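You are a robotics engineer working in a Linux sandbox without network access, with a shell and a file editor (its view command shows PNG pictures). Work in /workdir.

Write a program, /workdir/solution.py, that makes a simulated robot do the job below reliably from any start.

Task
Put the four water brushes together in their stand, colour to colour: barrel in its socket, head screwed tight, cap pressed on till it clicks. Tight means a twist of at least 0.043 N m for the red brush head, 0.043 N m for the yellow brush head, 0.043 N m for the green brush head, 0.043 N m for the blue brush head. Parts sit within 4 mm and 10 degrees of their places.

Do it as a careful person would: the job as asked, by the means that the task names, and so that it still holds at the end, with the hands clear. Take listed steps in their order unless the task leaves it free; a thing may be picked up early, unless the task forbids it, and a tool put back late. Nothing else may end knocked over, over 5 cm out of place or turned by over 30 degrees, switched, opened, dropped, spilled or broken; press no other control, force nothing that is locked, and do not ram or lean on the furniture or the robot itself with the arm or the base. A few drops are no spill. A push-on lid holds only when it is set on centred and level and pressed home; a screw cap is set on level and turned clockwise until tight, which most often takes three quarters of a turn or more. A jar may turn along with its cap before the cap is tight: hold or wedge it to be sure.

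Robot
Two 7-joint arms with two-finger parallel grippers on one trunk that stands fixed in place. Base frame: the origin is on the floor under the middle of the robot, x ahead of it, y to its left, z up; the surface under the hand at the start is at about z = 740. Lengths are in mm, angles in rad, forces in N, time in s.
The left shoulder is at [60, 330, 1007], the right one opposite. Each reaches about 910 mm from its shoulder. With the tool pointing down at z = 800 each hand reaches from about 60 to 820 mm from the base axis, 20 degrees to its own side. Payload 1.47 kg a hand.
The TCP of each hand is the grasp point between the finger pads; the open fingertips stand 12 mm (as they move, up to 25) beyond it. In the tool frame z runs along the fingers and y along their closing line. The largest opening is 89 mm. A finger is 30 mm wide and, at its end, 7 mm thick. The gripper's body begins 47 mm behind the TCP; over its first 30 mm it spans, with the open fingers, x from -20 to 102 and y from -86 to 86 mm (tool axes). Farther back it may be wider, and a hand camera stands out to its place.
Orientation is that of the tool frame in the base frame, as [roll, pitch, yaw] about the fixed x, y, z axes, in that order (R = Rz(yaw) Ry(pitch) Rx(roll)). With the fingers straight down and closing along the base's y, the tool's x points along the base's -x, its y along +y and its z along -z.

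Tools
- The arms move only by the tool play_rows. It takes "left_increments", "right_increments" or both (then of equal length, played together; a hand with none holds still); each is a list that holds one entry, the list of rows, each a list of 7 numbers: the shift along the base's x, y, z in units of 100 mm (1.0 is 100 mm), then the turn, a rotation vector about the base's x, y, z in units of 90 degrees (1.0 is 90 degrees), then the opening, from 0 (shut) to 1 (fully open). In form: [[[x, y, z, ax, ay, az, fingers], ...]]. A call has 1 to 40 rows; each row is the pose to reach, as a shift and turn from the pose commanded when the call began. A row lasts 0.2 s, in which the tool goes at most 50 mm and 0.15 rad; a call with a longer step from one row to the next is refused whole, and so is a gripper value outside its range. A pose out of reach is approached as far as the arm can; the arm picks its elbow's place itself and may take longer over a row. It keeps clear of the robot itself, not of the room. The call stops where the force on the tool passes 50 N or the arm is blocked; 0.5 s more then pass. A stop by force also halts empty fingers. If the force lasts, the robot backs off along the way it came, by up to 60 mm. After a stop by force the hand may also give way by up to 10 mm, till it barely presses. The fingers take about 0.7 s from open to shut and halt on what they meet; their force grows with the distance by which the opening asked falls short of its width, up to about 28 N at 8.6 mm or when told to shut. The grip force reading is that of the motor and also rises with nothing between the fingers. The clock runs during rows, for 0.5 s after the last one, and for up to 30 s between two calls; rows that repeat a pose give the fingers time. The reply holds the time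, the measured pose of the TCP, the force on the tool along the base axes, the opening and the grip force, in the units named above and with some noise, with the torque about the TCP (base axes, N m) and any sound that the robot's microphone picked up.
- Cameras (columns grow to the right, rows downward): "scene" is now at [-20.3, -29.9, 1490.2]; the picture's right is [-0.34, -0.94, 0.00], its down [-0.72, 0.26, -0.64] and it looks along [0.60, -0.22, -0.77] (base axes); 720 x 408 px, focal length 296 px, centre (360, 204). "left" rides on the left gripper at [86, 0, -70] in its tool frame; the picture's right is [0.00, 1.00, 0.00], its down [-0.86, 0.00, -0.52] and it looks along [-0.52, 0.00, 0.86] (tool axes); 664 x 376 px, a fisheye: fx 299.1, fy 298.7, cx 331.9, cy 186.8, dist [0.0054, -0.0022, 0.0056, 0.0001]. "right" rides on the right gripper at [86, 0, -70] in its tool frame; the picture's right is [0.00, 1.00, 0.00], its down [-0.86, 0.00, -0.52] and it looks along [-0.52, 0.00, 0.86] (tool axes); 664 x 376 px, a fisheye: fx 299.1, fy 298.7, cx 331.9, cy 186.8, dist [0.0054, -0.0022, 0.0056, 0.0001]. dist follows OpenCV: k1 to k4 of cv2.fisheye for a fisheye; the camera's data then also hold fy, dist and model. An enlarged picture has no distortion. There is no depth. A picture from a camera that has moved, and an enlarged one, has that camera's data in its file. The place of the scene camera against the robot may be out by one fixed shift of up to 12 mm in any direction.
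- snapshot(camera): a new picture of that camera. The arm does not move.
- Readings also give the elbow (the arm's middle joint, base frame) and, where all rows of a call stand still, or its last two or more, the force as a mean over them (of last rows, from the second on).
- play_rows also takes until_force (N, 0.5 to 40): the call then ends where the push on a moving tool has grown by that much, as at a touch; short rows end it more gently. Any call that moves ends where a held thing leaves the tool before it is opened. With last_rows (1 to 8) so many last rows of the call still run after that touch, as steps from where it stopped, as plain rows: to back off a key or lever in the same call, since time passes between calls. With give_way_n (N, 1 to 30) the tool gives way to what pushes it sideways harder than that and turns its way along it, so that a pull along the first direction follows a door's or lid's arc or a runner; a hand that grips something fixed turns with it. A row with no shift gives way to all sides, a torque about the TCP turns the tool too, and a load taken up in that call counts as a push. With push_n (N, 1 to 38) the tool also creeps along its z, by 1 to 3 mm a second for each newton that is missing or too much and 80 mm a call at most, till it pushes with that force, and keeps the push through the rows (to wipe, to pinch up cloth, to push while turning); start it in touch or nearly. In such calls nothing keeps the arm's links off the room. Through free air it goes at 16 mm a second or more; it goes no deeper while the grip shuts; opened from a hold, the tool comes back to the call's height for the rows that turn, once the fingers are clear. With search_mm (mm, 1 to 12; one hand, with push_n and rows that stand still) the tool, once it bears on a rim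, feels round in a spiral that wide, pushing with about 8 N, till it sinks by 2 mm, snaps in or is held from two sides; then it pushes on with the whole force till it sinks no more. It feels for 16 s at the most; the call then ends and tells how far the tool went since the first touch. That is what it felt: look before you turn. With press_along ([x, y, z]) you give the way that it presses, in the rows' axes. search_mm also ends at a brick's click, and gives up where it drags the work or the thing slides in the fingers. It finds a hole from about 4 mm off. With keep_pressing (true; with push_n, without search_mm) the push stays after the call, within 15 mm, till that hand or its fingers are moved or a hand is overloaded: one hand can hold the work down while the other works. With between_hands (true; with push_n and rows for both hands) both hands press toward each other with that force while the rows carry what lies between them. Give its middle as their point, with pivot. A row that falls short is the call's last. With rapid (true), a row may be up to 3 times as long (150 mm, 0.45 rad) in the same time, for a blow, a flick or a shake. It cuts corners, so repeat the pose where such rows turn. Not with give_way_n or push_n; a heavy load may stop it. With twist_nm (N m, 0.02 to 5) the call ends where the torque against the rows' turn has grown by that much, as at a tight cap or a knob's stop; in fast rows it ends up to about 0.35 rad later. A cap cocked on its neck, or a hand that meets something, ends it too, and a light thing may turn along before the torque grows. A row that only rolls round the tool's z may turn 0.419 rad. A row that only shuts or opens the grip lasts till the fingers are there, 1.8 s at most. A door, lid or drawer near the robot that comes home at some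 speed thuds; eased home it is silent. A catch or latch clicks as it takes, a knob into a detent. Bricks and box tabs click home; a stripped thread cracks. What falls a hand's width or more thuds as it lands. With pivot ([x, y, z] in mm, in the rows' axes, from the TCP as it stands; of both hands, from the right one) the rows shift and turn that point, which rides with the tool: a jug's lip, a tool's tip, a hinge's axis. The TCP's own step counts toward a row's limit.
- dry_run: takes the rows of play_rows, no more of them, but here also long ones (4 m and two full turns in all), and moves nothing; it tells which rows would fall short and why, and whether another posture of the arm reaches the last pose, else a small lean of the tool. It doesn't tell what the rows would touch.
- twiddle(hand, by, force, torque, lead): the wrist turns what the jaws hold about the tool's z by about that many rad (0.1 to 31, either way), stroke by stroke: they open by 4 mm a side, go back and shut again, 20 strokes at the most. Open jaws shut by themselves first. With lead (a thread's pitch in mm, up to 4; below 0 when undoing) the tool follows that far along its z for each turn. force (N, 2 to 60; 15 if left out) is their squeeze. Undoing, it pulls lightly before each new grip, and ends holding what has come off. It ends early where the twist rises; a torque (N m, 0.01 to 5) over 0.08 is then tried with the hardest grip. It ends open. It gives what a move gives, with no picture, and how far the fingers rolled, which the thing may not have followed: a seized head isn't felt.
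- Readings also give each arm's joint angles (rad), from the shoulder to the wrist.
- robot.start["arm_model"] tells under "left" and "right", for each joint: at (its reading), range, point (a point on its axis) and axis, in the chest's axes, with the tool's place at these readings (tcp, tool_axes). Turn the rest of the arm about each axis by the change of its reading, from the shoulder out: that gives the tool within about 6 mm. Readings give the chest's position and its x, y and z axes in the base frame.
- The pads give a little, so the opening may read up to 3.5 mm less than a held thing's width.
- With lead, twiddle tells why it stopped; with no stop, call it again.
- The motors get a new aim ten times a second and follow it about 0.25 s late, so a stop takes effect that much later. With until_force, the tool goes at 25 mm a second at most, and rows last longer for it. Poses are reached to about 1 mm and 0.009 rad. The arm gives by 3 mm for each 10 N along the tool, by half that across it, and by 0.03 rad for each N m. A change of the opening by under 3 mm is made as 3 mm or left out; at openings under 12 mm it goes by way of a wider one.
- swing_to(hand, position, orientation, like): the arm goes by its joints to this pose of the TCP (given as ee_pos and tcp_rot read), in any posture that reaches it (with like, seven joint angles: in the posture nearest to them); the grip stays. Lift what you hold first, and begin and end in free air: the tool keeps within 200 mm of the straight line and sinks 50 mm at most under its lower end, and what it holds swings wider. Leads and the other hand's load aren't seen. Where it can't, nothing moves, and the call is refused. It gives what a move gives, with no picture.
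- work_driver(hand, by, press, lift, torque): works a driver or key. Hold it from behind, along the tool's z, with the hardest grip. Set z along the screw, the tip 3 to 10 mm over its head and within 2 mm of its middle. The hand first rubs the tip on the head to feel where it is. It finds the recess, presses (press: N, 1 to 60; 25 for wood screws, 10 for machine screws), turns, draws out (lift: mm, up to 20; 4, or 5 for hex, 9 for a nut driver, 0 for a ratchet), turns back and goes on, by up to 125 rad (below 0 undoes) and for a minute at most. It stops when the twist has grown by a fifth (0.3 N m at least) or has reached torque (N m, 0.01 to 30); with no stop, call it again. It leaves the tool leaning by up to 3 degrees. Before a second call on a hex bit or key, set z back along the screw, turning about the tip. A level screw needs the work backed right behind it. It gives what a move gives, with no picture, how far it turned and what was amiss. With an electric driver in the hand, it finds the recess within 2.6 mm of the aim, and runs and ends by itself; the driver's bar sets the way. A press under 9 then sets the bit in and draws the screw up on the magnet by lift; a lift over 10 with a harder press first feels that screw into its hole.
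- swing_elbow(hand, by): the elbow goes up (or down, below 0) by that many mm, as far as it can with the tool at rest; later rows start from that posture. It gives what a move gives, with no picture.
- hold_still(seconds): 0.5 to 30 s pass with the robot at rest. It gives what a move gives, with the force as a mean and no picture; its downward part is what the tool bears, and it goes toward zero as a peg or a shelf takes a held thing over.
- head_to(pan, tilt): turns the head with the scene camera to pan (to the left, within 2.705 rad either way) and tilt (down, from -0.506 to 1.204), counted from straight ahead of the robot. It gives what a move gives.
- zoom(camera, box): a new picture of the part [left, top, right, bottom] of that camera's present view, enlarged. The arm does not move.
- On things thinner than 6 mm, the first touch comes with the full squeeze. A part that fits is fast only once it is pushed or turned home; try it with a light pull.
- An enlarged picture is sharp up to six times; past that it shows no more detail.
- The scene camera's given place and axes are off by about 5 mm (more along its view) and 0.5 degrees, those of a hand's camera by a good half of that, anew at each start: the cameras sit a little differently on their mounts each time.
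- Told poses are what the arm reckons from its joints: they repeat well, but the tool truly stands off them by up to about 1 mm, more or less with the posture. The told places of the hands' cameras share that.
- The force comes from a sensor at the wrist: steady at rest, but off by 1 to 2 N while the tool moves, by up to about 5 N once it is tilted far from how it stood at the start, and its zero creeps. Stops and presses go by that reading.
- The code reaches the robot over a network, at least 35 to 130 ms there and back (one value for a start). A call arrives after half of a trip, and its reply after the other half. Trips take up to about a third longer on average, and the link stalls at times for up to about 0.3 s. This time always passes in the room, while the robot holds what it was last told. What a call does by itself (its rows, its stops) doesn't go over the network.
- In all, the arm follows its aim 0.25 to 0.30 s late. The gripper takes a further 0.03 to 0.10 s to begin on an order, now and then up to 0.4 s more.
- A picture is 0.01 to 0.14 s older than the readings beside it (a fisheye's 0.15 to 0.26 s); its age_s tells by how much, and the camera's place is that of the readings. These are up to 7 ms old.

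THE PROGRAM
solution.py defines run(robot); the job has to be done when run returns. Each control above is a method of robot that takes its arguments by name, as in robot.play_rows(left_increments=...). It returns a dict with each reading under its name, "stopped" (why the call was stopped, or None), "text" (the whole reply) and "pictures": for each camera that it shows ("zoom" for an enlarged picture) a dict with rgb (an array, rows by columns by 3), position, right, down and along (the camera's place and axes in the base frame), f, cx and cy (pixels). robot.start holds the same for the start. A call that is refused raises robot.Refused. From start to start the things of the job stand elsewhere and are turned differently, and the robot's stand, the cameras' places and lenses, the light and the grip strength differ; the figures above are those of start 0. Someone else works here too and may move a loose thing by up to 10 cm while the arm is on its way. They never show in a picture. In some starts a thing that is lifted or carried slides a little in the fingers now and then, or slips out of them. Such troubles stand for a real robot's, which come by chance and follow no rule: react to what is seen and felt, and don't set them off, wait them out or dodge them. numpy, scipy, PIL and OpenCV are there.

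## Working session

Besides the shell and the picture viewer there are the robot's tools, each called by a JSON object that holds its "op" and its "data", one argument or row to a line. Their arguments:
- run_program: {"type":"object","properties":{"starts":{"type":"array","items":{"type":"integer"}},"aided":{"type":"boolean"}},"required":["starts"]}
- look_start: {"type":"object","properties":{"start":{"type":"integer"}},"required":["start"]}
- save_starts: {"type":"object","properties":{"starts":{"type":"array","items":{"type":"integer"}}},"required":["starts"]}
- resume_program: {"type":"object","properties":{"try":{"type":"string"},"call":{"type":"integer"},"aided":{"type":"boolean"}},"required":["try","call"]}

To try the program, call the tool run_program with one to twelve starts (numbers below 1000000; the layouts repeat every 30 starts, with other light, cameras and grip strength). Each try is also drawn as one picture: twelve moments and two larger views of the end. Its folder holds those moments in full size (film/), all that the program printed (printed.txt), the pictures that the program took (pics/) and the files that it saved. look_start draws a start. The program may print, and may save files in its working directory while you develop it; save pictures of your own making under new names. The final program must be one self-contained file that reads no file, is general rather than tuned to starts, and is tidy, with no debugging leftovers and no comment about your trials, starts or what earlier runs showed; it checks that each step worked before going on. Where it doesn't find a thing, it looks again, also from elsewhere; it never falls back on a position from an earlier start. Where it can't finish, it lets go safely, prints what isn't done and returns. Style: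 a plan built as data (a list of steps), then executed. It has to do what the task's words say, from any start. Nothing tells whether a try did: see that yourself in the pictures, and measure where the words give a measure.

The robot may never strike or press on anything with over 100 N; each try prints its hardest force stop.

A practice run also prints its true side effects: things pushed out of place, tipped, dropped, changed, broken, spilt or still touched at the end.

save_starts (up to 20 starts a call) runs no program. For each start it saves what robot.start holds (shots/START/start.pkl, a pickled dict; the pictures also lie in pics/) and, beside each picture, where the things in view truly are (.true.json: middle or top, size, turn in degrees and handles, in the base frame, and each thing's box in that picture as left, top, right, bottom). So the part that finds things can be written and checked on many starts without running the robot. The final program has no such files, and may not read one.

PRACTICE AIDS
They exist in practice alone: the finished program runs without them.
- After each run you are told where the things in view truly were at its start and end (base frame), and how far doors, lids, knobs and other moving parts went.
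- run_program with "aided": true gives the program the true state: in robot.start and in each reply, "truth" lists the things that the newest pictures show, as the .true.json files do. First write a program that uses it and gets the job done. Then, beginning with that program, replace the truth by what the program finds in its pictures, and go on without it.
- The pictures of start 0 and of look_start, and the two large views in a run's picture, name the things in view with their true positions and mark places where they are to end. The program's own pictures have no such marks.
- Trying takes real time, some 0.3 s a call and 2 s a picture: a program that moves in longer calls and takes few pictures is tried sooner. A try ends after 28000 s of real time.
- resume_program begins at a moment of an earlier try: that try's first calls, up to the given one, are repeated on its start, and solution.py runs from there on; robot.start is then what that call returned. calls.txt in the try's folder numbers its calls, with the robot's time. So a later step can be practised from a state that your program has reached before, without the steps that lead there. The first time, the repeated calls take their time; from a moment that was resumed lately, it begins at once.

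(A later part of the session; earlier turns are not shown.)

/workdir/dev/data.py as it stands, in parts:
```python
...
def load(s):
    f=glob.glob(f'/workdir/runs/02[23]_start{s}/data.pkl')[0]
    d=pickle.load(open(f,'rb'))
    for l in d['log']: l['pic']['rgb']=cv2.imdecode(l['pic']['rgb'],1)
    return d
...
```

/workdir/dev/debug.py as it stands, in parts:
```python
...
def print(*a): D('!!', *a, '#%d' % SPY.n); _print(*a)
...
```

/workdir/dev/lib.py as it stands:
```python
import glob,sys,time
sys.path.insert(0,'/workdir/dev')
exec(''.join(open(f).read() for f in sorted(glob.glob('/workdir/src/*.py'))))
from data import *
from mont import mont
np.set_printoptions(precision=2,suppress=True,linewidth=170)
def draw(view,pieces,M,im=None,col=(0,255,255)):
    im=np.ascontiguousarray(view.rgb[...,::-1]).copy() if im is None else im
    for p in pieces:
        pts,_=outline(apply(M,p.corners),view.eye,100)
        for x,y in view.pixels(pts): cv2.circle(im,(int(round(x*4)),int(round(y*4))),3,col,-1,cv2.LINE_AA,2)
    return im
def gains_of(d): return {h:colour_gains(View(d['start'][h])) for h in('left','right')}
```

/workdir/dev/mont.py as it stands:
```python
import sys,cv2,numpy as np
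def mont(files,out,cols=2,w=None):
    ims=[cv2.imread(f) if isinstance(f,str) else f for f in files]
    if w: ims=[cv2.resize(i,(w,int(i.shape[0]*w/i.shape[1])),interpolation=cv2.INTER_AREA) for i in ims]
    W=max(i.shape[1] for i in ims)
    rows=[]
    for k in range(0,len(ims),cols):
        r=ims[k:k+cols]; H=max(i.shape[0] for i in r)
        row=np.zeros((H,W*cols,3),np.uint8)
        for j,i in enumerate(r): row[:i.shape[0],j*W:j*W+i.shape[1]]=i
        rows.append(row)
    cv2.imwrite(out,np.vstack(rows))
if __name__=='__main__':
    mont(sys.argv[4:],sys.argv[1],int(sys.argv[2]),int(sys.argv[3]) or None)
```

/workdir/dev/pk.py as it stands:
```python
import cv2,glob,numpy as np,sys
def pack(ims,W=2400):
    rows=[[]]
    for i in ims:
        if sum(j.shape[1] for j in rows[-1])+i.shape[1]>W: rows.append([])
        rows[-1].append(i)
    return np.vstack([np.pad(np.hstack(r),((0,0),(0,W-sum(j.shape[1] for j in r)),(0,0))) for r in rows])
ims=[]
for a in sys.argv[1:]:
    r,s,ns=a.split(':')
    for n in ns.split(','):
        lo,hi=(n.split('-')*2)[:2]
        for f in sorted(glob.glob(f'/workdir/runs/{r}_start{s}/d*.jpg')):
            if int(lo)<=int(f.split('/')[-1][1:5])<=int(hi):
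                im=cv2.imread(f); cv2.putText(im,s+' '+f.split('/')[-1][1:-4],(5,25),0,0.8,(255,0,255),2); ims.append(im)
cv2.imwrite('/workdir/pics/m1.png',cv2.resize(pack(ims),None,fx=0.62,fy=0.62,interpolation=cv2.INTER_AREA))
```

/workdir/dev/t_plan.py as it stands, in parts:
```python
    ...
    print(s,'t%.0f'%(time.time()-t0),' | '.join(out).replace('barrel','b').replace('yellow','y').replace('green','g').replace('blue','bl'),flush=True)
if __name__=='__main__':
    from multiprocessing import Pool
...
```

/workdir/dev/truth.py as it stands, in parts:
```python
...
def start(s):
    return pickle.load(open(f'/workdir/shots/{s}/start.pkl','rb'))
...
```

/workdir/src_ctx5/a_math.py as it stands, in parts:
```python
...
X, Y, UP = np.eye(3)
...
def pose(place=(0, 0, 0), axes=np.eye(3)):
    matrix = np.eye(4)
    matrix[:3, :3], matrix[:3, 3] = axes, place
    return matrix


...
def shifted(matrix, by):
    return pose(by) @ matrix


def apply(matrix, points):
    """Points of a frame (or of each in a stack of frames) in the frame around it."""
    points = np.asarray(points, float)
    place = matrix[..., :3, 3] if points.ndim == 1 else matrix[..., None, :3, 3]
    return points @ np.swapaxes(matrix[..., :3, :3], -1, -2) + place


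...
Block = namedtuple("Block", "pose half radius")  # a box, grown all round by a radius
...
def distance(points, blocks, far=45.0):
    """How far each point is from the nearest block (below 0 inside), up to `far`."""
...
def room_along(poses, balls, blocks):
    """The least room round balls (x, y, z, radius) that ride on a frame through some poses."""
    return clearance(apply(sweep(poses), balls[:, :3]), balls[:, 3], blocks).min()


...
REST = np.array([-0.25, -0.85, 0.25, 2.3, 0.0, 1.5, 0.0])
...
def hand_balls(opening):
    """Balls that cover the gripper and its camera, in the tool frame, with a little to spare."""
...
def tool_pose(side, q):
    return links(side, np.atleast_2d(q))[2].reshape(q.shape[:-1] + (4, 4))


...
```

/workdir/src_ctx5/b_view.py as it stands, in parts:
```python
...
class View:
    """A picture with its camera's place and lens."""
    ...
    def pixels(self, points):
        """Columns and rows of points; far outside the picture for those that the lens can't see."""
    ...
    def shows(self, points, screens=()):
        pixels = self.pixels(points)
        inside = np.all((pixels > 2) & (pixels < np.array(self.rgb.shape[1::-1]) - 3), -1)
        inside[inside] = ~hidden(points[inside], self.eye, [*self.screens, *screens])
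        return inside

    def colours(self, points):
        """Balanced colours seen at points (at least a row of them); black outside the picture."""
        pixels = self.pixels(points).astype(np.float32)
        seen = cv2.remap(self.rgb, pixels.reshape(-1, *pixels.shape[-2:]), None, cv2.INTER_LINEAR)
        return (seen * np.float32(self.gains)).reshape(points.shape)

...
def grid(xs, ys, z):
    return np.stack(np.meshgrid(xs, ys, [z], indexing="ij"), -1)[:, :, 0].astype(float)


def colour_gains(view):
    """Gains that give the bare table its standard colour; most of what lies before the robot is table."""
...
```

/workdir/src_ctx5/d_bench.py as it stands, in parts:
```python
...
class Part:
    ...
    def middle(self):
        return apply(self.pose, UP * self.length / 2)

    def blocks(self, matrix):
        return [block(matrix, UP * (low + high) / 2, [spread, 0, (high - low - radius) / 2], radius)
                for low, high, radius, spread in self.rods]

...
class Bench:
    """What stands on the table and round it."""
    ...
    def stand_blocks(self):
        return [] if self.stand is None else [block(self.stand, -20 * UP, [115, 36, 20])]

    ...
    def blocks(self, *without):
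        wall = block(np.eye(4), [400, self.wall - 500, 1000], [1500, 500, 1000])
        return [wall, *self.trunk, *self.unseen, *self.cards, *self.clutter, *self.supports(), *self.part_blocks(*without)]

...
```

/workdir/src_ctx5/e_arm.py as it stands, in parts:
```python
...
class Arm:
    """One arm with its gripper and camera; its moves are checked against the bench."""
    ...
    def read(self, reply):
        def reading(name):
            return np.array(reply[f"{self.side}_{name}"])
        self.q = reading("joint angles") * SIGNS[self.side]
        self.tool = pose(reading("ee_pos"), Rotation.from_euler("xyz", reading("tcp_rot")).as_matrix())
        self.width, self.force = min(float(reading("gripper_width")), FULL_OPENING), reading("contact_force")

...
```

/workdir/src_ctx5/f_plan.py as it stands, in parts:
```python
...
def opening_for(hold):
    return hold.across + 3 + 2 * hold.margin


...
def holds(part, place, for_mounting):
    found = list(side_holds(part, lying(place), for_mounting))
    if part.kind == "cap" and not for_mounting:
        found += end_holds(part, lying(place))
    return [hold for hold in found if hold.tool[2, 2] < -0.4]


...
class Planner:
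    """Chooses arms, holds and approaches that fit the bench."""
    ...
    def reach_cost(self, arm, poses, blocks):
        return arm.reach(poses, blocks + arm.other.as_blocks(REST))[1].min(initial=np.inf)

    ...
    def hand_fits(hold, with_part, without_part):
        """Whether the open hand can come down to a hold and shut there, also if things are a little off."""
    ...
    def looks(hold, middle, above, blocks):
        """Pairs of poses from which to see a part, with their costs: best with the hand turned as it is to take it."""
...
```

```bash
cd /workdir; grep -H "loose.*barrel" runs/035_start*/debug.txt | sed 's/runs.035_start//; s/.debug.txt//' | cut -c1-120; python3 dev/pk.py 035:8:25-70 035:12:100-190 035:11:25-110
```

```text
10:  loose red barrel ag 0.93 moved [-2.1  1.1 -0. ] err [-0.6  0.8 -0.1] tilt 90/90
10:  loose yellow barrel ag 0.91 moved [-1.8  0.7 -0.1] err [-0.1  0.5 -0. ] tilt 90/90
10:  loose green barrel ag 0.94 moved [0.6 0.1 0.3] err [-0.6  0.4  0.2] tilt 90/90
10:  loose green barrel ag 0.96 moved [ 0.8 -0.   0.2] err [ 1.3 -0.   0.1] tilt 90/90
10:  loose blue barrel ag 0.97 moved [0.4 0.6 0.2] err [-0.4  0.8  0.1] tilt 90/90
11:  loose red barrel ag 0.94 moved [-0.   0.7 -0.1] err [-0.3  1.   0. ] tilt 90/90
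11:  loose red barrel ag 0.97 moved [-0.2 -0.5  0. ] err [ 0.3 -1.  -0.1] tilt 90/90
11:  loose yellow barrel ag 0.92 moved [ 0.5  0.  -0.1] err [-7.1  0.4 -0. ] tilt 90/90
11:  loose green barrel ag 0.93 moved [-0.6  0.5  0. ] err [-1.7  1.   0. ] tilt 90/90
11:  loose blue barrel ag 0.93 moved [-1.4  1.3 -0. ] err [-1.   1.1 -0. ] tilt 90/90
12:  loose red barrel ag 0.90 moved [-1.3 -0.4 -0. ] err [-1.2  0.5  0.1] tilt 90/90
12:  loose yellow barrel ag 0.87 moved [-0.1 -0.7 -0. ] err [ 0.3  0.5 -0. ] tilt 90/90
12:  loose yellow barrel ag 0.98 moved [ 1.1 -0.2  0.1] err [ 0.6 -0.2  0. ] tilt 90/90
12:  loose green barrel ag 0.91 moved [-0.2 -0.  -0.1] err [-1.3  0.5 -0. ] tilt 90/90
12:  loose green barrel ag 0.94 moved [-0.7  1.2  0.1] err [-0.2 -0.4  0. ] tilt 90/90
12:  loose blue barrel ag 0.93 moved [-0.1  0.5  0.3] err [-6.5  1.   0.1] tilt 90/90
13:  loose red barrel ag 0.97 moved [ 0.5 -2.9  0. ] err [ 0.7 -1.3 -0. ] tilt 90/90
13:  loose red barrel ag 0.96 moved [ 3.1 -0.8  0. ] err [ 1.6 -0.3 -0. ] tilt 90/90
13:  loose yellow barrel ag 0.93 moved [ 1.2 -2.1 -1.3] err [ 1.  -1.2  0.1] tilt 90/90
13:  loose yellow barrel ag 0.98 moved [ 1.1 -1.8  0.1] err [-0.3 -0.3  0. ] tilt 90/90
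13:  loose green barrel ag 0.95 moved [-0.4  0.8  0. ] err [ 0.7 -1.   0.1] tilt 90/90
13:  loose blue barrel ag 0.98 moved [ 0.3  0.4 -0.1] err [ 0.9 -1.4 -0. ] tilt 90/90
14:  loose red barrel ag 0.96 moved [-0.6  0.4 -0.1] err [ 0.6  0.2 -0. ] tilt 90/90
14:  loose red barrel ag 0.96 moved [1.7 0.2 0.3] err [0.2 0.7 0.2] tilt 90/90
14:  loose yellow barrel ag 0.88 moved [ 0.  -1.2 -0.5] err [ 0.4 -0.7 -0. ] tilt 90/90
14:  loose yellow barrel ag 0.98 moved [0.9 1.  0.3] err [0.4 0.4 0.2] tilt 90/90
14:  loose green barrel ag 0.96 moved [ 0.5  0.3 -0.1] err [0.5 0.5 0.1] tilt 90/90
14:  loose green barrel ag 0.94 moved [0.5 1.  0.2] err [1.  0.4 0.2] tilt 90/90
14:  loose blue barrel ag 0.97 moved [ 0.8  1.4 -0. ] err [-0.   0.9  0.1] tilt 90/90
15:  loose red barrel ag 0.92 moved [ 1.5  0.3 -0.1] err [-1.  -1.1  0.1] tilt 90/90
15:  loose yellow barrel ag 0.92 moved [ 1.8  0.6 -0.1] err [-0.  -1.1  0.1] tilt 90/90
15:  loose green barrel ag 0.94 moved [ 0.3  0.8 -0. ] err [-0.2  0.   0.1] tilt 90/90
15:  loose blue barrel ag 0.93 moved [0.4 0.5 0. ] err [-1.2 -0.1 -0. ] tilt 90/90
16:  loose red barrel ag 0.90 moved [0.2 0.1 0.1] err [-0.5  0.8  0.2] tilt 91/90
16:  loose red barrel ag 0.95 moved [ 1.4 -0.   0.2] err [-0.1 -0.1  0.1] tilt 90/90
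16:  loose yellow barrel ag 0.96 moved [-0.1 -0.5 -0. ] err [-0.8 -0.9  0.1] tilt 90/90
16:  loose yellow barrel ag 0.98 moved [ 0.7 -0.8  0.3] err [ 0.2 -2.3  0.2] tilt 90/90
16:  loose green barrel ag 0.94 moved [-0.5 -0.6  0.3] err [-1.2 -0.9  0.3] tilt 91/90
16:  loose green barrel ag 0.90 moved [ 0.2 -0.8  0.2] err [-0.3 -1.4  0.1] tilt 90/90
16:  loose blue barrel ag 0.92 moved [ 0.7  0.3 -0.1] err [-1.  -0.6  0.1] tilt 90/90
2:  loose red barrel ag 0.93 moved [ 0.2 -1.  -0.2] err [ 0.4  0.5 -0.1] tilt 90/90
2:  loose yellow barrel ag 0.94 moved [ 0.2 -0.9  0.1] err [ 0.6 -0.5 -0. ] tilt 90/90
2:  loose green barrel ag 0.97 moved [0.9 0.5 0. ] err [ 1.   0.5 -0. ] tilt 90/90
2:  loose blue barrel ag 0.93 moved [ 1.3  0.5 -0. ] err [-0.1 -0.5 -0. ] tilt 90/90
5:  loose red barrel ag 0.92 moved [-1.  -0.8  0.3] err [ 0.5 -1.   0.2] tilt 90/90
5:  loose red barrel ag 0.91 moved [-2.2  0.8  0. ] err [-1.   1.7  0.2] tilt 90/90
5:  loose red barrel ag 0.96 moved [1.1 1.  0.1] err [0.6 0.9 0. ] tilt 90/90
5:  loose yellow barrel ag 0.93 moved [-2.3 -2.6 -0.1] err [-8.  -1.2 -0. ] tilt 90/90
5:  loose yellow barrel ag 0.96 moved [-0.  -0.2  0.1] err [-0.   6.3  0.1] tilt 90/90
5:  loose green barrel ag 0.96 moved [-2.7 -2.6 -0.5] err [-0.  -1.5 -0.1] tilt 90/90
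5:  loose green barrel ag 0.93 moved [0.1 0.2 0. ] err [ 0.6  0.6 -0. ] tilt 90/90
5:  loose blue barrel ag 0.90 moved [ 0.6 -1.   0.1] err [ 0.4 -2.6  0.1] tilt 90/90
5:  loose blue barrel ag 0.92 moved [-0.4  2.   0. ] err [ 0.1  1.  -0. ] tilt 90/90
6:  loose red barrel ag 0.90 moved [-0.2 -2.  -0.2] err [-0.2 -1.1  0.1] tilt 90/90
6:  loose yellow barrel ag 0.92 moved [ 0.7 -1.2 -0.2] err [ 0.5 -0.8 -0. ] tilt 90/90
6:  loose green barrel ag 0.93 moved [0.3 0.5 0. ] err [-0.3 -1.1  0. ] tilt 90/90
6:  loose blue barrel ag 0.91 moved [ 0.2  0.2 -0. ] err [ 0.2 -1.  -0. ] tilt 90/90
7:  loose red barrel ag 0.92 moved [ 1.5 -1.  -0.1] err [-0.5 -1.5  0.2] tilt 89/90
7:  loose yellow barrel ag 0.96 moved [ 1.6 -1.3 -0.3] err [-1.2 -2.  -0.1] tilt 90/90
7:  loose green barrel ag 0.94 moved [-0.3  0.1 -0. ] err [-0.9 -1.8  0.2] tilt 90/90
7:  loose blue barrel ag 0.93 moved [1.1 0.9 0.1] err [-0.5 -1.5  0.2] tilt 90/90
8:  loose red barrel ag 0.93 moved [-2.5  0.5 -0.1] err [-8.7  2.2  0.1] tilt 90/90
8:  loose yellow barrel ag 0.91 moved [-0.7  0.9 -0.1] err [-9.2  1.1 -0. ] tilt 90/90
8:  loose yellow barrel ag 0.82 moved [ 1.3 -1.2 -0.9] err [-1.3  0.9 -1.5] tilt 102/102
8:  loose yellow barrel ag 0.98 moved [-0.4  0.4  0.1] err [-1.9 -0.6  0.1] tilt 90/90
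```

View /workdir/pics/m1.png

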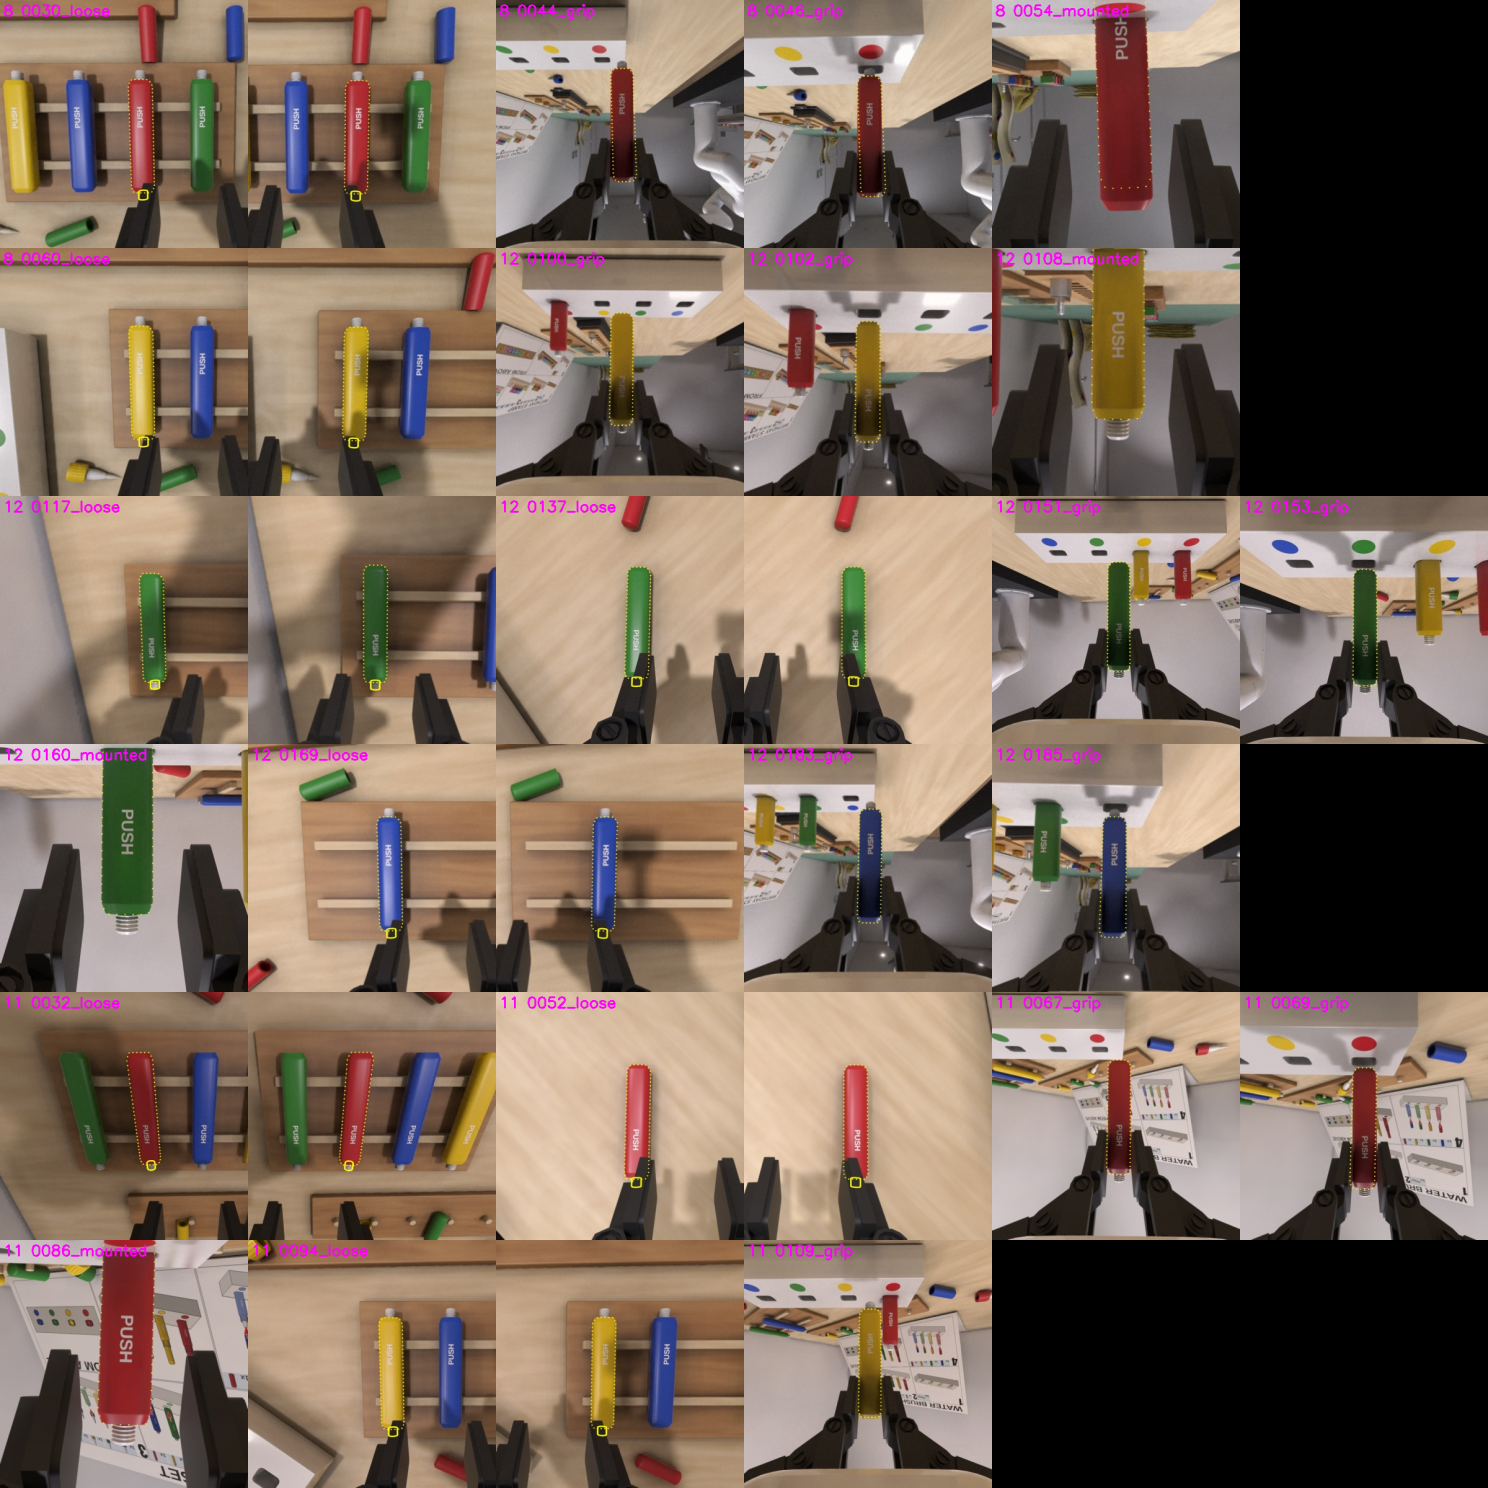

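```bash
cd /workdir; grep -n -A14 "stand the blue barrel #" runs/035_start12/debug.txt | head -30 | cut -c1-170; echo; sed -n 1,42p runs/035_start5/debug.txt | cut -c1-170; ls runs/035_start5/*.pkl runs/035_start10/*.pkl | tr '\n' ' '; grep -n -A24 "set on the red head #" runs/035_start10/debug.txt | head -34 | cut -c1-170
```

```text
51:stand the blue barrel #160 t 255.70
52-  pick blue barrel right (25, 1, 0, 0, 0) m4.5 cost 0.4  cpu 0.59
53-  loose blue barrel ag 0.93 moved [-0.1  0.5  0.3] err [-6.5  1.   0.1] tilt 90/90
54-  pick blue barrel right (35, 0, 0, 0, 0) m4.5 cost 2.1 M cpu 0.56
55-  took True w 20.00 F [-0.1  0.  -0.5] off [-0.  -0.2 -0.6]
56-  stand ag 0.78 seen 0.73 moved [-1.8 -0.4 -0.5] err [-0.5 -1. ]
57-  grip ag 0.73 0.82 base moved [-1.1  0.  -0.3] turn [ 0.   0.9 -0. ] err [-0.4 -0.9  6.4] tilt 1/179
58-  stand ag 0.76 seen 0.39 moved [ 0.7 -0.  -0.6] err [ 0.2 -1. ]
59-  grip ag 0.68 0.80 base moved [-0.5  5.6 -2.1] turn [ 7.6  0.2 -0. ] err [-0.2 -2.2  3.5] tilt 7/179
60-  stand ag 0.79 seen 0.39 moved [ 0.2  1.1 -1.5] err [0.5 0.1]
61-  insert right angle 180 cost 0.00 back/side/up [11.3 -0.6 34.8] F [ 0.2 -0.1  0.2] w 20.00
62-!! stand the blue barrel: the blue barrel would not go on #273
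63-  lay down blue barrel #274
64-!! while laying down: there is no bare table in reach #274
65- survey #274
--
174:stand the blue barrel #632 t 1086.50
175-  lay down blue barrel #632
176-!! stand the blue barrel: there is no bare table in reach #632
177-  lay down blue barrel #632
178-!! while laying down: there is no bare table in reach #632
179- survey #632
180-  missing ['blue barrel'] [(array([-1.6,  3. , -1. ]), True), (array([-0.8,  4.1,  0.9]), True)]
181-  lay down blue barrel #653
182-!! stand the blue barrel: there is no bare table in reach #653
183-  lay down blue barrel #653
184-!! while laying down: there is no bare table in reach #653
185- survey #653
186-  missing ['blue barrel'] [(array([-1.6,  3. , -1. ]), True), (array([-0.8,  4.1,  0.9]), True)]
187-  lay down blue barrel #674

make room round the stand #0 t 0.00
 survey #0
  missing [] [(array([-1.8, -0.1,  2.5]), True), (array([-1.3,  1.6,  2.5]), True)]
  pick yellow barrel None cpu 1.22
!! make room round the stand: there is no room to take the yellow barrel #24
 survey #24
  missing [] [(array([-1.8, -0.1,  2.5]), True), (array([-1.3,  1.6,  2.5]), True)]
  pick yellow barrel None cpu 1.09
!! make room round the stand: there is no room to take the yellow barrel #45
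 survey #45
  missing [] [(array([-1.8, -0.1,  2.5]), True), (array([-1.3,  1.6,  2.5]), True)]
  pick yellow barrel None cpu 1.24
!! make room round the stand: there is no room to take the yellow barrel #66
stand the red barrel #66 t 126.00
 survey #66
  missing [] [(array([-1.8, -0.1,  2.5]), True), (array([-1.3,  1.6,  2.5]), True)]
  pick red barrel None cpu 1.25
!! stand the red barrel: there is no room to take the red barrel #87
 survey #87
  missing [] [(array([-1.8, -0.1,  2.5]), True), (array([-1.3,  1.6,  2.5]), True)]
  pick red barrel right (0, 0, 0, 0, 0) m4.5 cost 0.7  cpu 0.68
  loose red barrel ag 0.92 moved [-1.  -0.8  0.3] err [ 0.5 -1.   0.2] tilt 90/90
  pick red barrel right (0, 0, 0, 0, 0) m4.5 cost 1.1  cpu 0.68
  took True w 20.10 F [-0.2 -0.4 -0.3] off [ 0.4  0.4 -0.1]
  lay down red barrel #122
  pick red barrel right (45, 0, 0, 0, 2) m4.5 cost 7.7 M cpu 0.91
   REFUSED swing_to it found no way there; nothing moved
   REFUSED swing_to it found no way there; nothing moved
   REFUSED swing_to it found no way there; nothing moved
   REFUSED swing_to it found no way there; nothing moved
   REFUSED swing_to it found no way there; nothing moved
   REFUSED swing_to it found no way there; nothing moved
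   REFUSED swing_to it found no way there; nothing moved
   REFUSED swing_to it found no way there; nothing moved
  took False w 32.00 F [-0.2 -0.4 -0.3] off [-103.6  -49.6   67.8]
!! stand the red barrel: no free way for the right arm #134
 survey #135
  missing [] [(array([-1.8, -0.1,  2.5]), True), (array([-1.3,  1.6,  2.5]), True)]
  pick red barrel left (0, 0, 0, 0, 0) m4.5 cost 0.8  cpu 0.97
  loose red barrel ag 0.91 moved [-2.2  0.8  0. ] err [-1.   1.7  0.2] tilt 90/90
  pick red barrel left (0, 0, 0, 0, 0) m4.5 cost 1.5  cpu 0.95
  took True w 20.10 F [-0.2  0.  -0.7] off [ 0.3 -0.4  0.1]
runs/035_start10/b0103.pkl runs/035_start10/b0111.pkl runs/035_start10/b0172.pkl runs/035_start10/b0194.pkl runs/035_start10/b0200.pkl runs/035_start10/b0222.pkl runs/035_start10/b0228.pkl runs/035_start10/b0236.pkl runs/035_start10/b0637.pkl runs/035_start10/b0657.pkl runs/035_start10/b0677.pkl runs/035_start10/b0698.pkl runs/035_start10/b0704.pkl runs/035_start10/b0726.pkl runs/035_start10/b0746.pkl runs/035_start10/data.pkl runs/035_start5/b0024.pkl runs/035_start5/b0045.pkl runs/035_start5/b0066.pkl runs/035_start5/b0087.pkl runs/035_start5/b0128.pkl runs/035_start5/b0526.pkl runs/035_start5/b1081.pkl runs/035_start5/data.pkl 59:set on the red head #172 t 269.30
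60-  pick red head None cpu 5.26
61-!! set on the red head: there is no room to take the red head #172
62- survey #172
63-  missing [] [(array([-1.8,  3.7,  3.2]), True), (array([-0.1,  0.4, -3.2]), True)]
64-  pick red head right (25, 0, 14, 0, 0) m0.7 cost 8.8  cpu 2.70
65-  loose red head ag 0.89 moved [ 0.5  2.6 -0.4] err [0.1 1.1 0.6] tilt 102/103
66-  pick red head None cpu 4.66
67-!! set on the red head: there is no room to take the red head #200
68- survey #201
69-  missing [] [(array([-1.8,  3.7,  3.2]), True), (array([-0.1,  0.4, -3.2]), True)]
70-  pick red head right (38, 0, 14, 0, 2) m0.7 cost 8.6 M cpu 1.72
71-  loose red head ag 0.88 moved [-0.9  0.9 -0.6] err [-0.1  1.1  0.5] tilt 102/103
72-  pick red head right (25, 1, 14, 0, 0) m0.7 cost 20.8  cpu 5.09
73-  loose red head ag 0.91 moved [-0.4 -1.9 -0. ] err [-0.4 -0.8  0.6] tilt 102/103
74-  pick red head right (25, 1, 14, 0, 0) m0.7 cost 10.1  cpu 1.62
75-  took False w 21.60 F [-1.3  0.3 -1. ] off [-0.2  0.4 10.5]
76-!! set on the red head: the fingers met something above the red head #242
77- survey #243
78-  missing [] [(array([-1.8,  3.7,  3.2]), True), (array([-0.1,  0.4, -3.2]), True)]
79-set on the yellow head #263 t 449.00
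80-  pick yellow head right (38, 0, 0, 0, 0) m4.5 cost 2.1 M cpu 0.88
81-  loose yellow head ag 0.92 moved [-0.2 -0.5  0.4] err [ 0.3 -0.4  0.1] tilt 94/93
82-  pick yellow head right (25, 0, 0, 0, 0) m4.5 cost 0.6  cpu 1.05
83-  took True w 17.20 F [-1.3  0.5 -0.8] off [-0.   0.  -0.1]
--
207:set on the red head #637 t 1294.20
208-  pick red head None cpu 4.03
209-!! set on the red head: there is no room to take the red head #637
210- survey #637
211-  missing [] [(array([-1.8,  3.7,  3.2]), True), (array([-0.1,  0.4, -3.2]), True)]
212-  pick red head None cpu 3.15
213-!! set on the red head: there is no room to take the red head #657
214- survey #657
```

```bash
cd /workdir; python3 dev/pk.py 035:10:190-240 035:5:90-130 035:14:480-560 035:2:140-160; grep -n -B6 -A1 "met something\|slipped" runs/035_start14/debug.txt runs/035_start2/debug.txt | cut -d: -f2- | cut -c1-170
```

```text
runs/035_start14/debug.txt-148-  twiddled left 18.82 maxF 0.84 z 873.90 room 1.18
runs/035_start14/debug.txt-149-set on the red cap #484 t 1054.00
runs/035_start14/debug.txt-150-  pick red cap right (25, 1, 0, 0, 0) m4.5 cost 0.9  cpu 0.57
runs/035_start14/debug.txt-151-  loose red cap ag 0.95 moved [-1.  -0.4  0.1] err [ 0.4 -0.8  0.6] tilt 91/90
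runs/035_start14/debug.txt-152-  pick red cap right (25, 1, 0, 0, 0) m4.5 cost 0.9  cpu 0.79
runs/035_start14/debug.txt-153-  took False w 28.40 F [0.  1.2 0.1] off [ 0.8 -0.1  6.5]
154:!! set on the red cap: the fingers met something above the red cap #495
runs/035_start14/debug.txt-155- survey #496
runs/035_start14/debug.txt-156-  missing [] [(array([0.9, 3.2, 0.7]), True), (array([1.3, 0.1, 3.7]), True)]
runs/035_start14/debug.txt-157-  pick red cap right (25, 1, 0, 0, 0) m4.5 cost 1.3  cpu 0.59
runs/035_start14/debug.txt-158-  loose red cap ag 0.95 moved [-0.7 -0.8 -0.4] err [ 0.4 -1.   0.6] tilt 90/90
runs/035_start14/debug.txt-159-  pick red cap right (25, 1, 0, 0, 0) m4.5 cost 1.0  cpu 0.71
runs/035_start14/debug.txt-160-  took False w 26.70 F [0.1 1.2 0.4] off [0.7 0.  3.3]
161:!! set on the red cap: the fingers met something above the red cap #529
runs/035_start14/debug.txt-162- survey #530
--
runs/035_start2/debug.txt-52-set on the red head #145 t 218.30
runs/035_start2/debug.txt-53-  pick red head right (25, 1, -14, 0, 0) m4.5 cost 1.7  cpu 0.70
runs/035_start2/debug.txt-54-  loose red head ag 0.92 moved [-1.5 -0.1  0.1] err [ 0.4 -0.4  0.6] tilt 102/103
runs/035_start2/debug.txt-55-  pick red head right (25, 1, -14, 0, 0) m4.5 cost 1.8  cpu 0.81
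 the held thing left the tool;  
runs/035_start2/debug.txt-57-  took False w 0.00 F [-0.2  0.   0. ] off [-0.2 -0.2 42.1]
58:!! set on the red head: the red head slipped out of the fingers #158
runs/035_start2/debug.txt-59- survey #159
```

View /workdir/pics/m1.png

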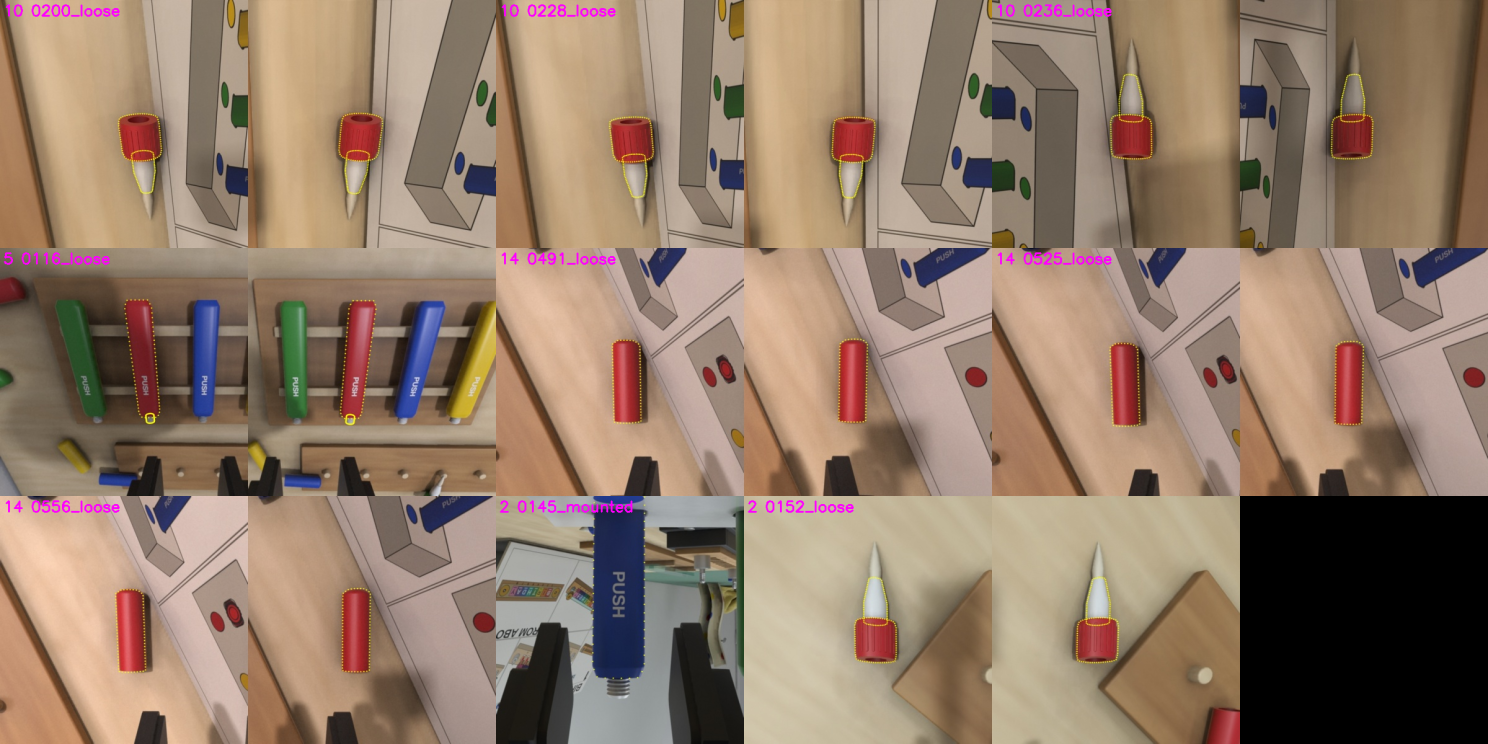

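```bash
cd /workdir; ls runs/035_start14/pics | sed -n 1,40p | tr '\n' ' '; cat runs/035_start14/pics/$(ls runs/035_start14/pics | grep zoom.json | head -1); cat dev/data.py; ls runs/035_start14/*.pkl;  ls runs/035_start14/pics | grep -E "^4[89]" | tr '\n' ' '; sed -n 489,497p runs/035_start14/calls.txt | cut -c1-200; python3 - <<'E'
import json
t=json.load(open('/workdir/shots/14/pics/000_scene.true.json')); print([x['name'] for x in (t if isinstance(t,list) else t.get('things',t))])
E
```

```text
000_left.json 000_left.png 000_right.json 000_right.png 000_scene.json 000_scene.png 007_zoom.json 007_zoom.png 009_left.json 009_left.png 011_left.json 011_left.png 013_left.json 013_left.png 016_left.json 016_left.png 020_zoom.json 020_zoom.png 021_right.json 021_right.png 024_right.json 024_right.png 026_right.json 026_right.png 028_right.json 028_right.png 036_zoom.json 036_zoom.png 038_zoom.json 038_zoom.png 062_zoom.json 062_zoom.png 064_zoom.json 064_zoom.png 074_left.json 074_left.png 077_zoom.json 077_zoom.png 079_zoom.json 079_zoom.png {"position": [450.9, 58.2, 1090.5], "right": [0.4994, -0.8664, 0.0018], "down": [-0.8664, -0.4994, 0.001], "along": [0.0, -0.0021, -1.0], "f": 416.8, "cx": 334.1, "cy": 302.0, "age_s": 0.179}import pickle,cv2,glob,re,numpy as np
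def load(s):
    f=glob.glob(f'/workdir/runs/02[23]_start{s}/data.pkl')[0]
    d=pickle.load(open(f,'rb'))
    for l in d['log']: l['pic']['rgb']=cv2.imdecode(l['pic']['rgb'],1)
    return d
STARTS=[0,4,8,9,12,16,18,20,26]
runs/035_start14/b0193.pkl
runs/035_start14/data.pkl
486_zoom.json 486_zoom.png 488_zoom.json 488_zoom.png 496_left.json 496_left.png 498_zoom.json 498_zoom.png 489 1062.0 s zoom
490 1063.7 s play_rows
491 1063.8 s zoom
492 1066.0 s play_rows
493 1067.4 s play_rows
494 1068.8 s play_rows
495 1071.1 s play_rows
496 1073.7 s play_rows
497 1076.3 s swing_to
['brush stand', 'red brush barrel', 'yellow brush barrel', 'green brush barrel', 'blue brush barrel', 'red brush head', 'red brush cap', 'yellow brush head', 'yellow brush cap', 'green brush head', 'green brush cap', 'blue brush head', 'blue brush cap', 'barrel board', 'stamp frame', 'thumb nut']
```

```bash
cd /workdir/dev; cat > rp.py <<'E'
"""pictures of a run by call number"""
from lib import *
import json,pickle,re,os
def pic(f):
    j=json.load(open(f[:-4]+'.json')); p={k:(np.array(v) if isinstance(v,list) else v) for k,v in j.items()}; p['rgb']=cv2.imread(f)[...,::-1].copy(); return p
class Run:
    def __init__(s,r,st):
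        s.d=d=f'/workdir/runs/{r}_start{st}'
        calls=[l.split() for l in open(d+'/calls.txt') if l[0].isdigit()]
        ns=[int(c[0]) for c in calls if c[3] in('zoom','snapshot')]
        fs=sorted([f for f in glob.glob(d+'/pics/*.png') if not os.path.basename(f).startswith('000')],key=lambda f:int(os.path.basename(f).split('_')[0]))
        s.files=dict(zip(ns,fs)); s.n=(len(ns),len(fs))
        s.gains={h:colour_gains(View(pic(f'{d}/pics/000_{h}.png'))) for h in('left','right')}
        s.log=open(d+'/debug.txt').read().split('\n')
        l=[l for l in s.log if 'missing' in l][-1]; o=re.findall(r'array\(\[(.*?)\]\)',l); s.off={h:np.array([float(x) for x in a.split(',')]) for h,a in zip(('left','right'),o)}
    def view(s,n,side=None):
        f=s.files[n]; side=side or f[:-4].split('_')[-1]; return View(pic(f),s.gains[side],s.off[side])
    def bench(s,name):
        d,parts,T=pickle.load(open(f'{s.d}/{name}.pkl','rb')); b=Bench(d['wall'])
        def un(x):
            if isinstance(x,tuple) and isinstance(x[0],str): return Block(*x[1:])
            return [un(i) for i in x] if isinstance(x,list) else x
        for k,v in d.items(): setattr(b,k,un(v))
        for k,(p,m) in parts.items(): b.parts[k].pose,b.parts[k].mounted=p,m
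        return b,T
    def arms(s,b):
        class R: Refused=Exception
        r=R(); r.start=pickle.load(open('/workdir/shots/0/start.pkl','rb'))
        A=[Arm(r,h,b,1) for h in('left','right')]; A[0].other,A[1].other=A[1],A[0]
        for a in A: a.q=REST.copy(); a.tool=tool_pose(a.side,a.q)
        return A,Planner(b,A)
def dots(im,v,pts,col):
    for x,y in v.pixels(pts): cv2.circle(im,(int(round(x*4)),int(round(y*4))),4,col,-1,cv2.LINE_AA,2)
E
cat > t_card.py <<'E'
from rp import *
ims=[]
for st,bn,ns in (14,'b0193',(489,491)),(10,'b0200',(198,200,234,236)):
    R=Run('035',st); b,T=R.bench(bn); print(R.n)
    for c in b.cards: print(st,apply(c.pose,[-59,0,-165]),np.degrees(np.arctan2(c.pose[1,0],c.pose[0,0])))
    for n in ns:
        v=R.view(n,'right'); im=v.rgb[...,::-1].copy()
        for c in b.cards: dots(im,v,apply(c.pose,[[-59,y,-165] for y in range(-218,218,4)]),(0,0,255))
        ims.append(cv2.resize(im,(480,480)))
cv2.imwrite('/workdir/pics/m1.png',np.vstack([np.hstack(ims[:3]),np.hstack(ims[3:])]))
E
python3 t_card.py
```

```text
(156, 156)
14 [776. 374. 740.] 0.0
14 [ 778. -170.  740.] 0.0
(190, 190)
10 [774. 380. 740.] 0.0
10 [ 776. -168.  740.] 0.0
```

View /workdir/pics/m1.png

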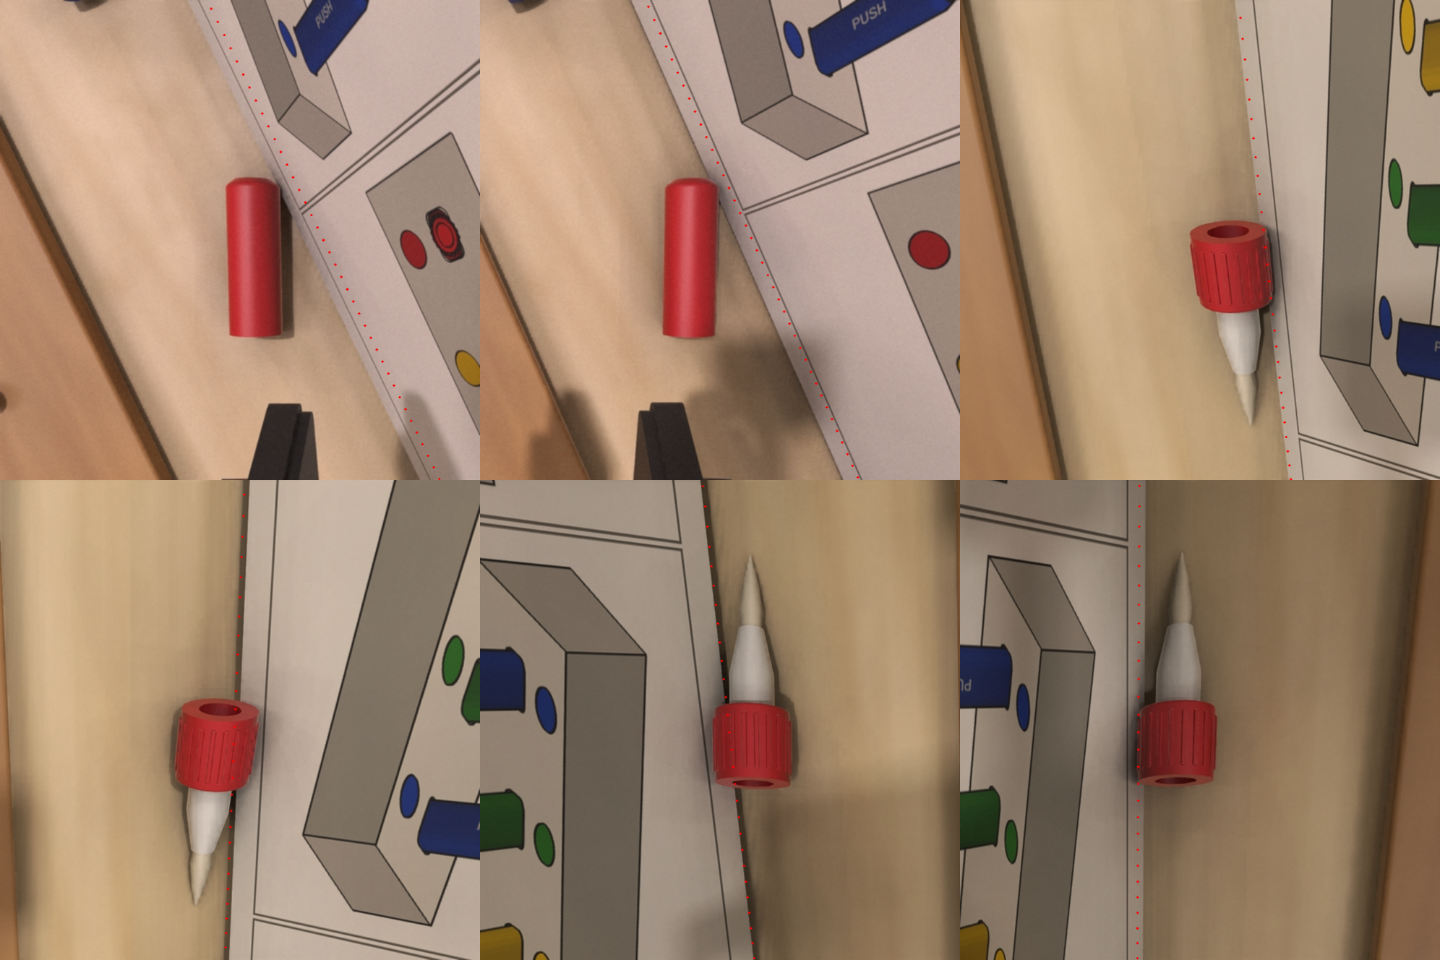

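```bash
cd /workdir/dev; cat > t_why.py <<'E'
from rp import *
from collections import Counter
r,st,bn,c,k=sys.argv[1:6]
R=Run(r,st); b,T=R.bench(bn); A,P=R.arms(b); p=b.parts[c,k]; print(p.middle(),p.pose[:3,2],T[f'{c} brush {k}']['centre'],'wall',b.wall)
around=b.blocks(p); mid=p.middle(); near=[o for o in around if distance(mid,[o],260)<260]; W=near+p.blocks(p.pose); seen=set(); n=0
for h in sorted(holds(p,p.pose,False),key=lambda h:h.cost):
    if h.way in seen: continue
    if P.hand_fits(h,W,near):
        seen.add(h.way); ab=shifted(h.tool,70*UP); L=list(P.looks(h,mid,ab,W))
        print(h.way,h.margin,round(h.cost,1),'looks',len(L),[(a.side,round(P.reach_cost(a,[ab,h.tool],around),1),[round(P.reach_cost(a,[*l,ab,h.tool],around),1) for _,l in L]) for a in A])
    elif n<8 and h.margin==4.5:
        n+=1; rs=[room_along([h.tool,shifted(h.tool,70*UP)],hand_balls(opening_for(h)),[o]) for o in W]; o=W[int(np.argmin(rs))]
        print('  no',h.way,round(min(rs),1),o.pose[:3,3],o.half,o.radius)
E
OMP_NUM_THREADS=1 python3 t_why.py 035 5 b0087 red barrel;  OMP_NUM_THREADS=1 python3 t_why.py 035 5 b0024 yellow barrel
```

```text
[ 555.32 -344.04  763.23] [1.   0.01 0.01] [558.0, -345.0, 764.0] wall -542.0
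  no (25, 0, 0, 0, 0) -23.0 [ 535. -272.  740.] [45. 64. 55.] 0.0
  no (25, 0, 0, 0, 0) -20.7 [ 559. -393.  740.] [39. 67. 55.] 0.0
  no (0, 0, 0, 0, 0) -23.0 [ 535. -272.  740.] [45. 64. 55.] 0.0
  no (25, 1, 0, 0, 0) -22.9 [ 535. -272.  740.] [45. 64. 55.] 0.0
  no (25, 1, 0, 0, 0) -22.6 [ 535. -272.  740.] [45. 64. 55.] 0.0
  no (25, 0, 0, 0, 0) -22.8 [ 535. -272.  740.] [45. 64. 55.] 0.0
  no (0, 1, 0, 0, 0) -23.0 [ 535. -272.  740.] [45. 64. 55.] 0.0
  no (0, 0, 0, 0, 0) -20.8 [ 559. -393.  740.] [39. 67. 55.] 0.0
[ 554.25 -239.49  764.62] [ 1.    0.01 -0.01] [557.0, -241.0, 764.0] wall -540.0
  no (25, 0, 0, 0, 0) -6.1 [ 557. -226.  740.] [20. 65. 24.] 0.0
  no (25, 1, 0, 0, 0) -6.0 [ 557. -226.  740.] [20. 65. 24.] 0.0
  no (25, 0, 0, 0, 0) -6.2 [ 557. -226.  740.] [20. 65. 24.] 0.0
  no (0, 0, 0, 0, 0) -5.7 [ 557. -226.  740.] [20. 65. 24.] 0.0
  no (25, 1, 0, 0, 0) -5.9 [ 557. -226.  740.] [20. 65. 24.] 0.0
  no (25, 0, 0, 0, 0) -6.0 [ 557. -226.  740.] [20. 65. 24.] 0.0
  no (0, 1, 0, 0, 0) -5.7 [ 557. -226.  740.] [20. 65. 24.] 0.0
  no (0, 0, 0, 0, 0) -5.8 [ 557. -226.  740.] [20. 65. 24.] 0.0
```

```bash
cd /workdir/dev; cat > t_sv.py <<'E'
from rp import *
def survey_views(R,first):
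    ns=[n for n in sorted(R.files) if n>first and 'zoom' not in R.files[n]][:8]
    return [R.view(n) for n in ns]
def top(V,h,b=None):
    g=grid(np.arange(950,250,-1.),np.arange(300,-700,-1.),h); C=np.array([v.colours(g) for v in V]); S=np.array([v.shows(g) for v in V])
    im=np.ma.median(np.ma.masked_where(np.repeat(~S[...,None],3,-1),C),0).filled(0).clip(0,255).astype(np.uint8)[...,::-1].copy()
    for col,L in (((0,255,0),b.boards+b.stand_blocks()),((0,0,255),b.clutter)) if b else ():
        for o in L:
            c=apply(o.pose,np.array([(1,1,0),(1,-1,0),(-1,-1,0),(-1,1,0)])*(o.half+o.radius)); cv2.polylines(im,[np.c_[300-c[:,1],950-c[:,0]].astype(np.int32)],True,col,1)
    return im
if __name__=='__main__':
    R=Run('035',5); ims=[]
    for bn,f in ('b0024',0),('b0087',66):
        b,T=R.bench(bn); ims.append(top(survey_views(R,f),748,b)[100:650,200:])
    cv2.imwrite('/workdir/pics/m1.png',np.hstack(ims))
E
python3 t_sv.py
```

```text
(no output)
```

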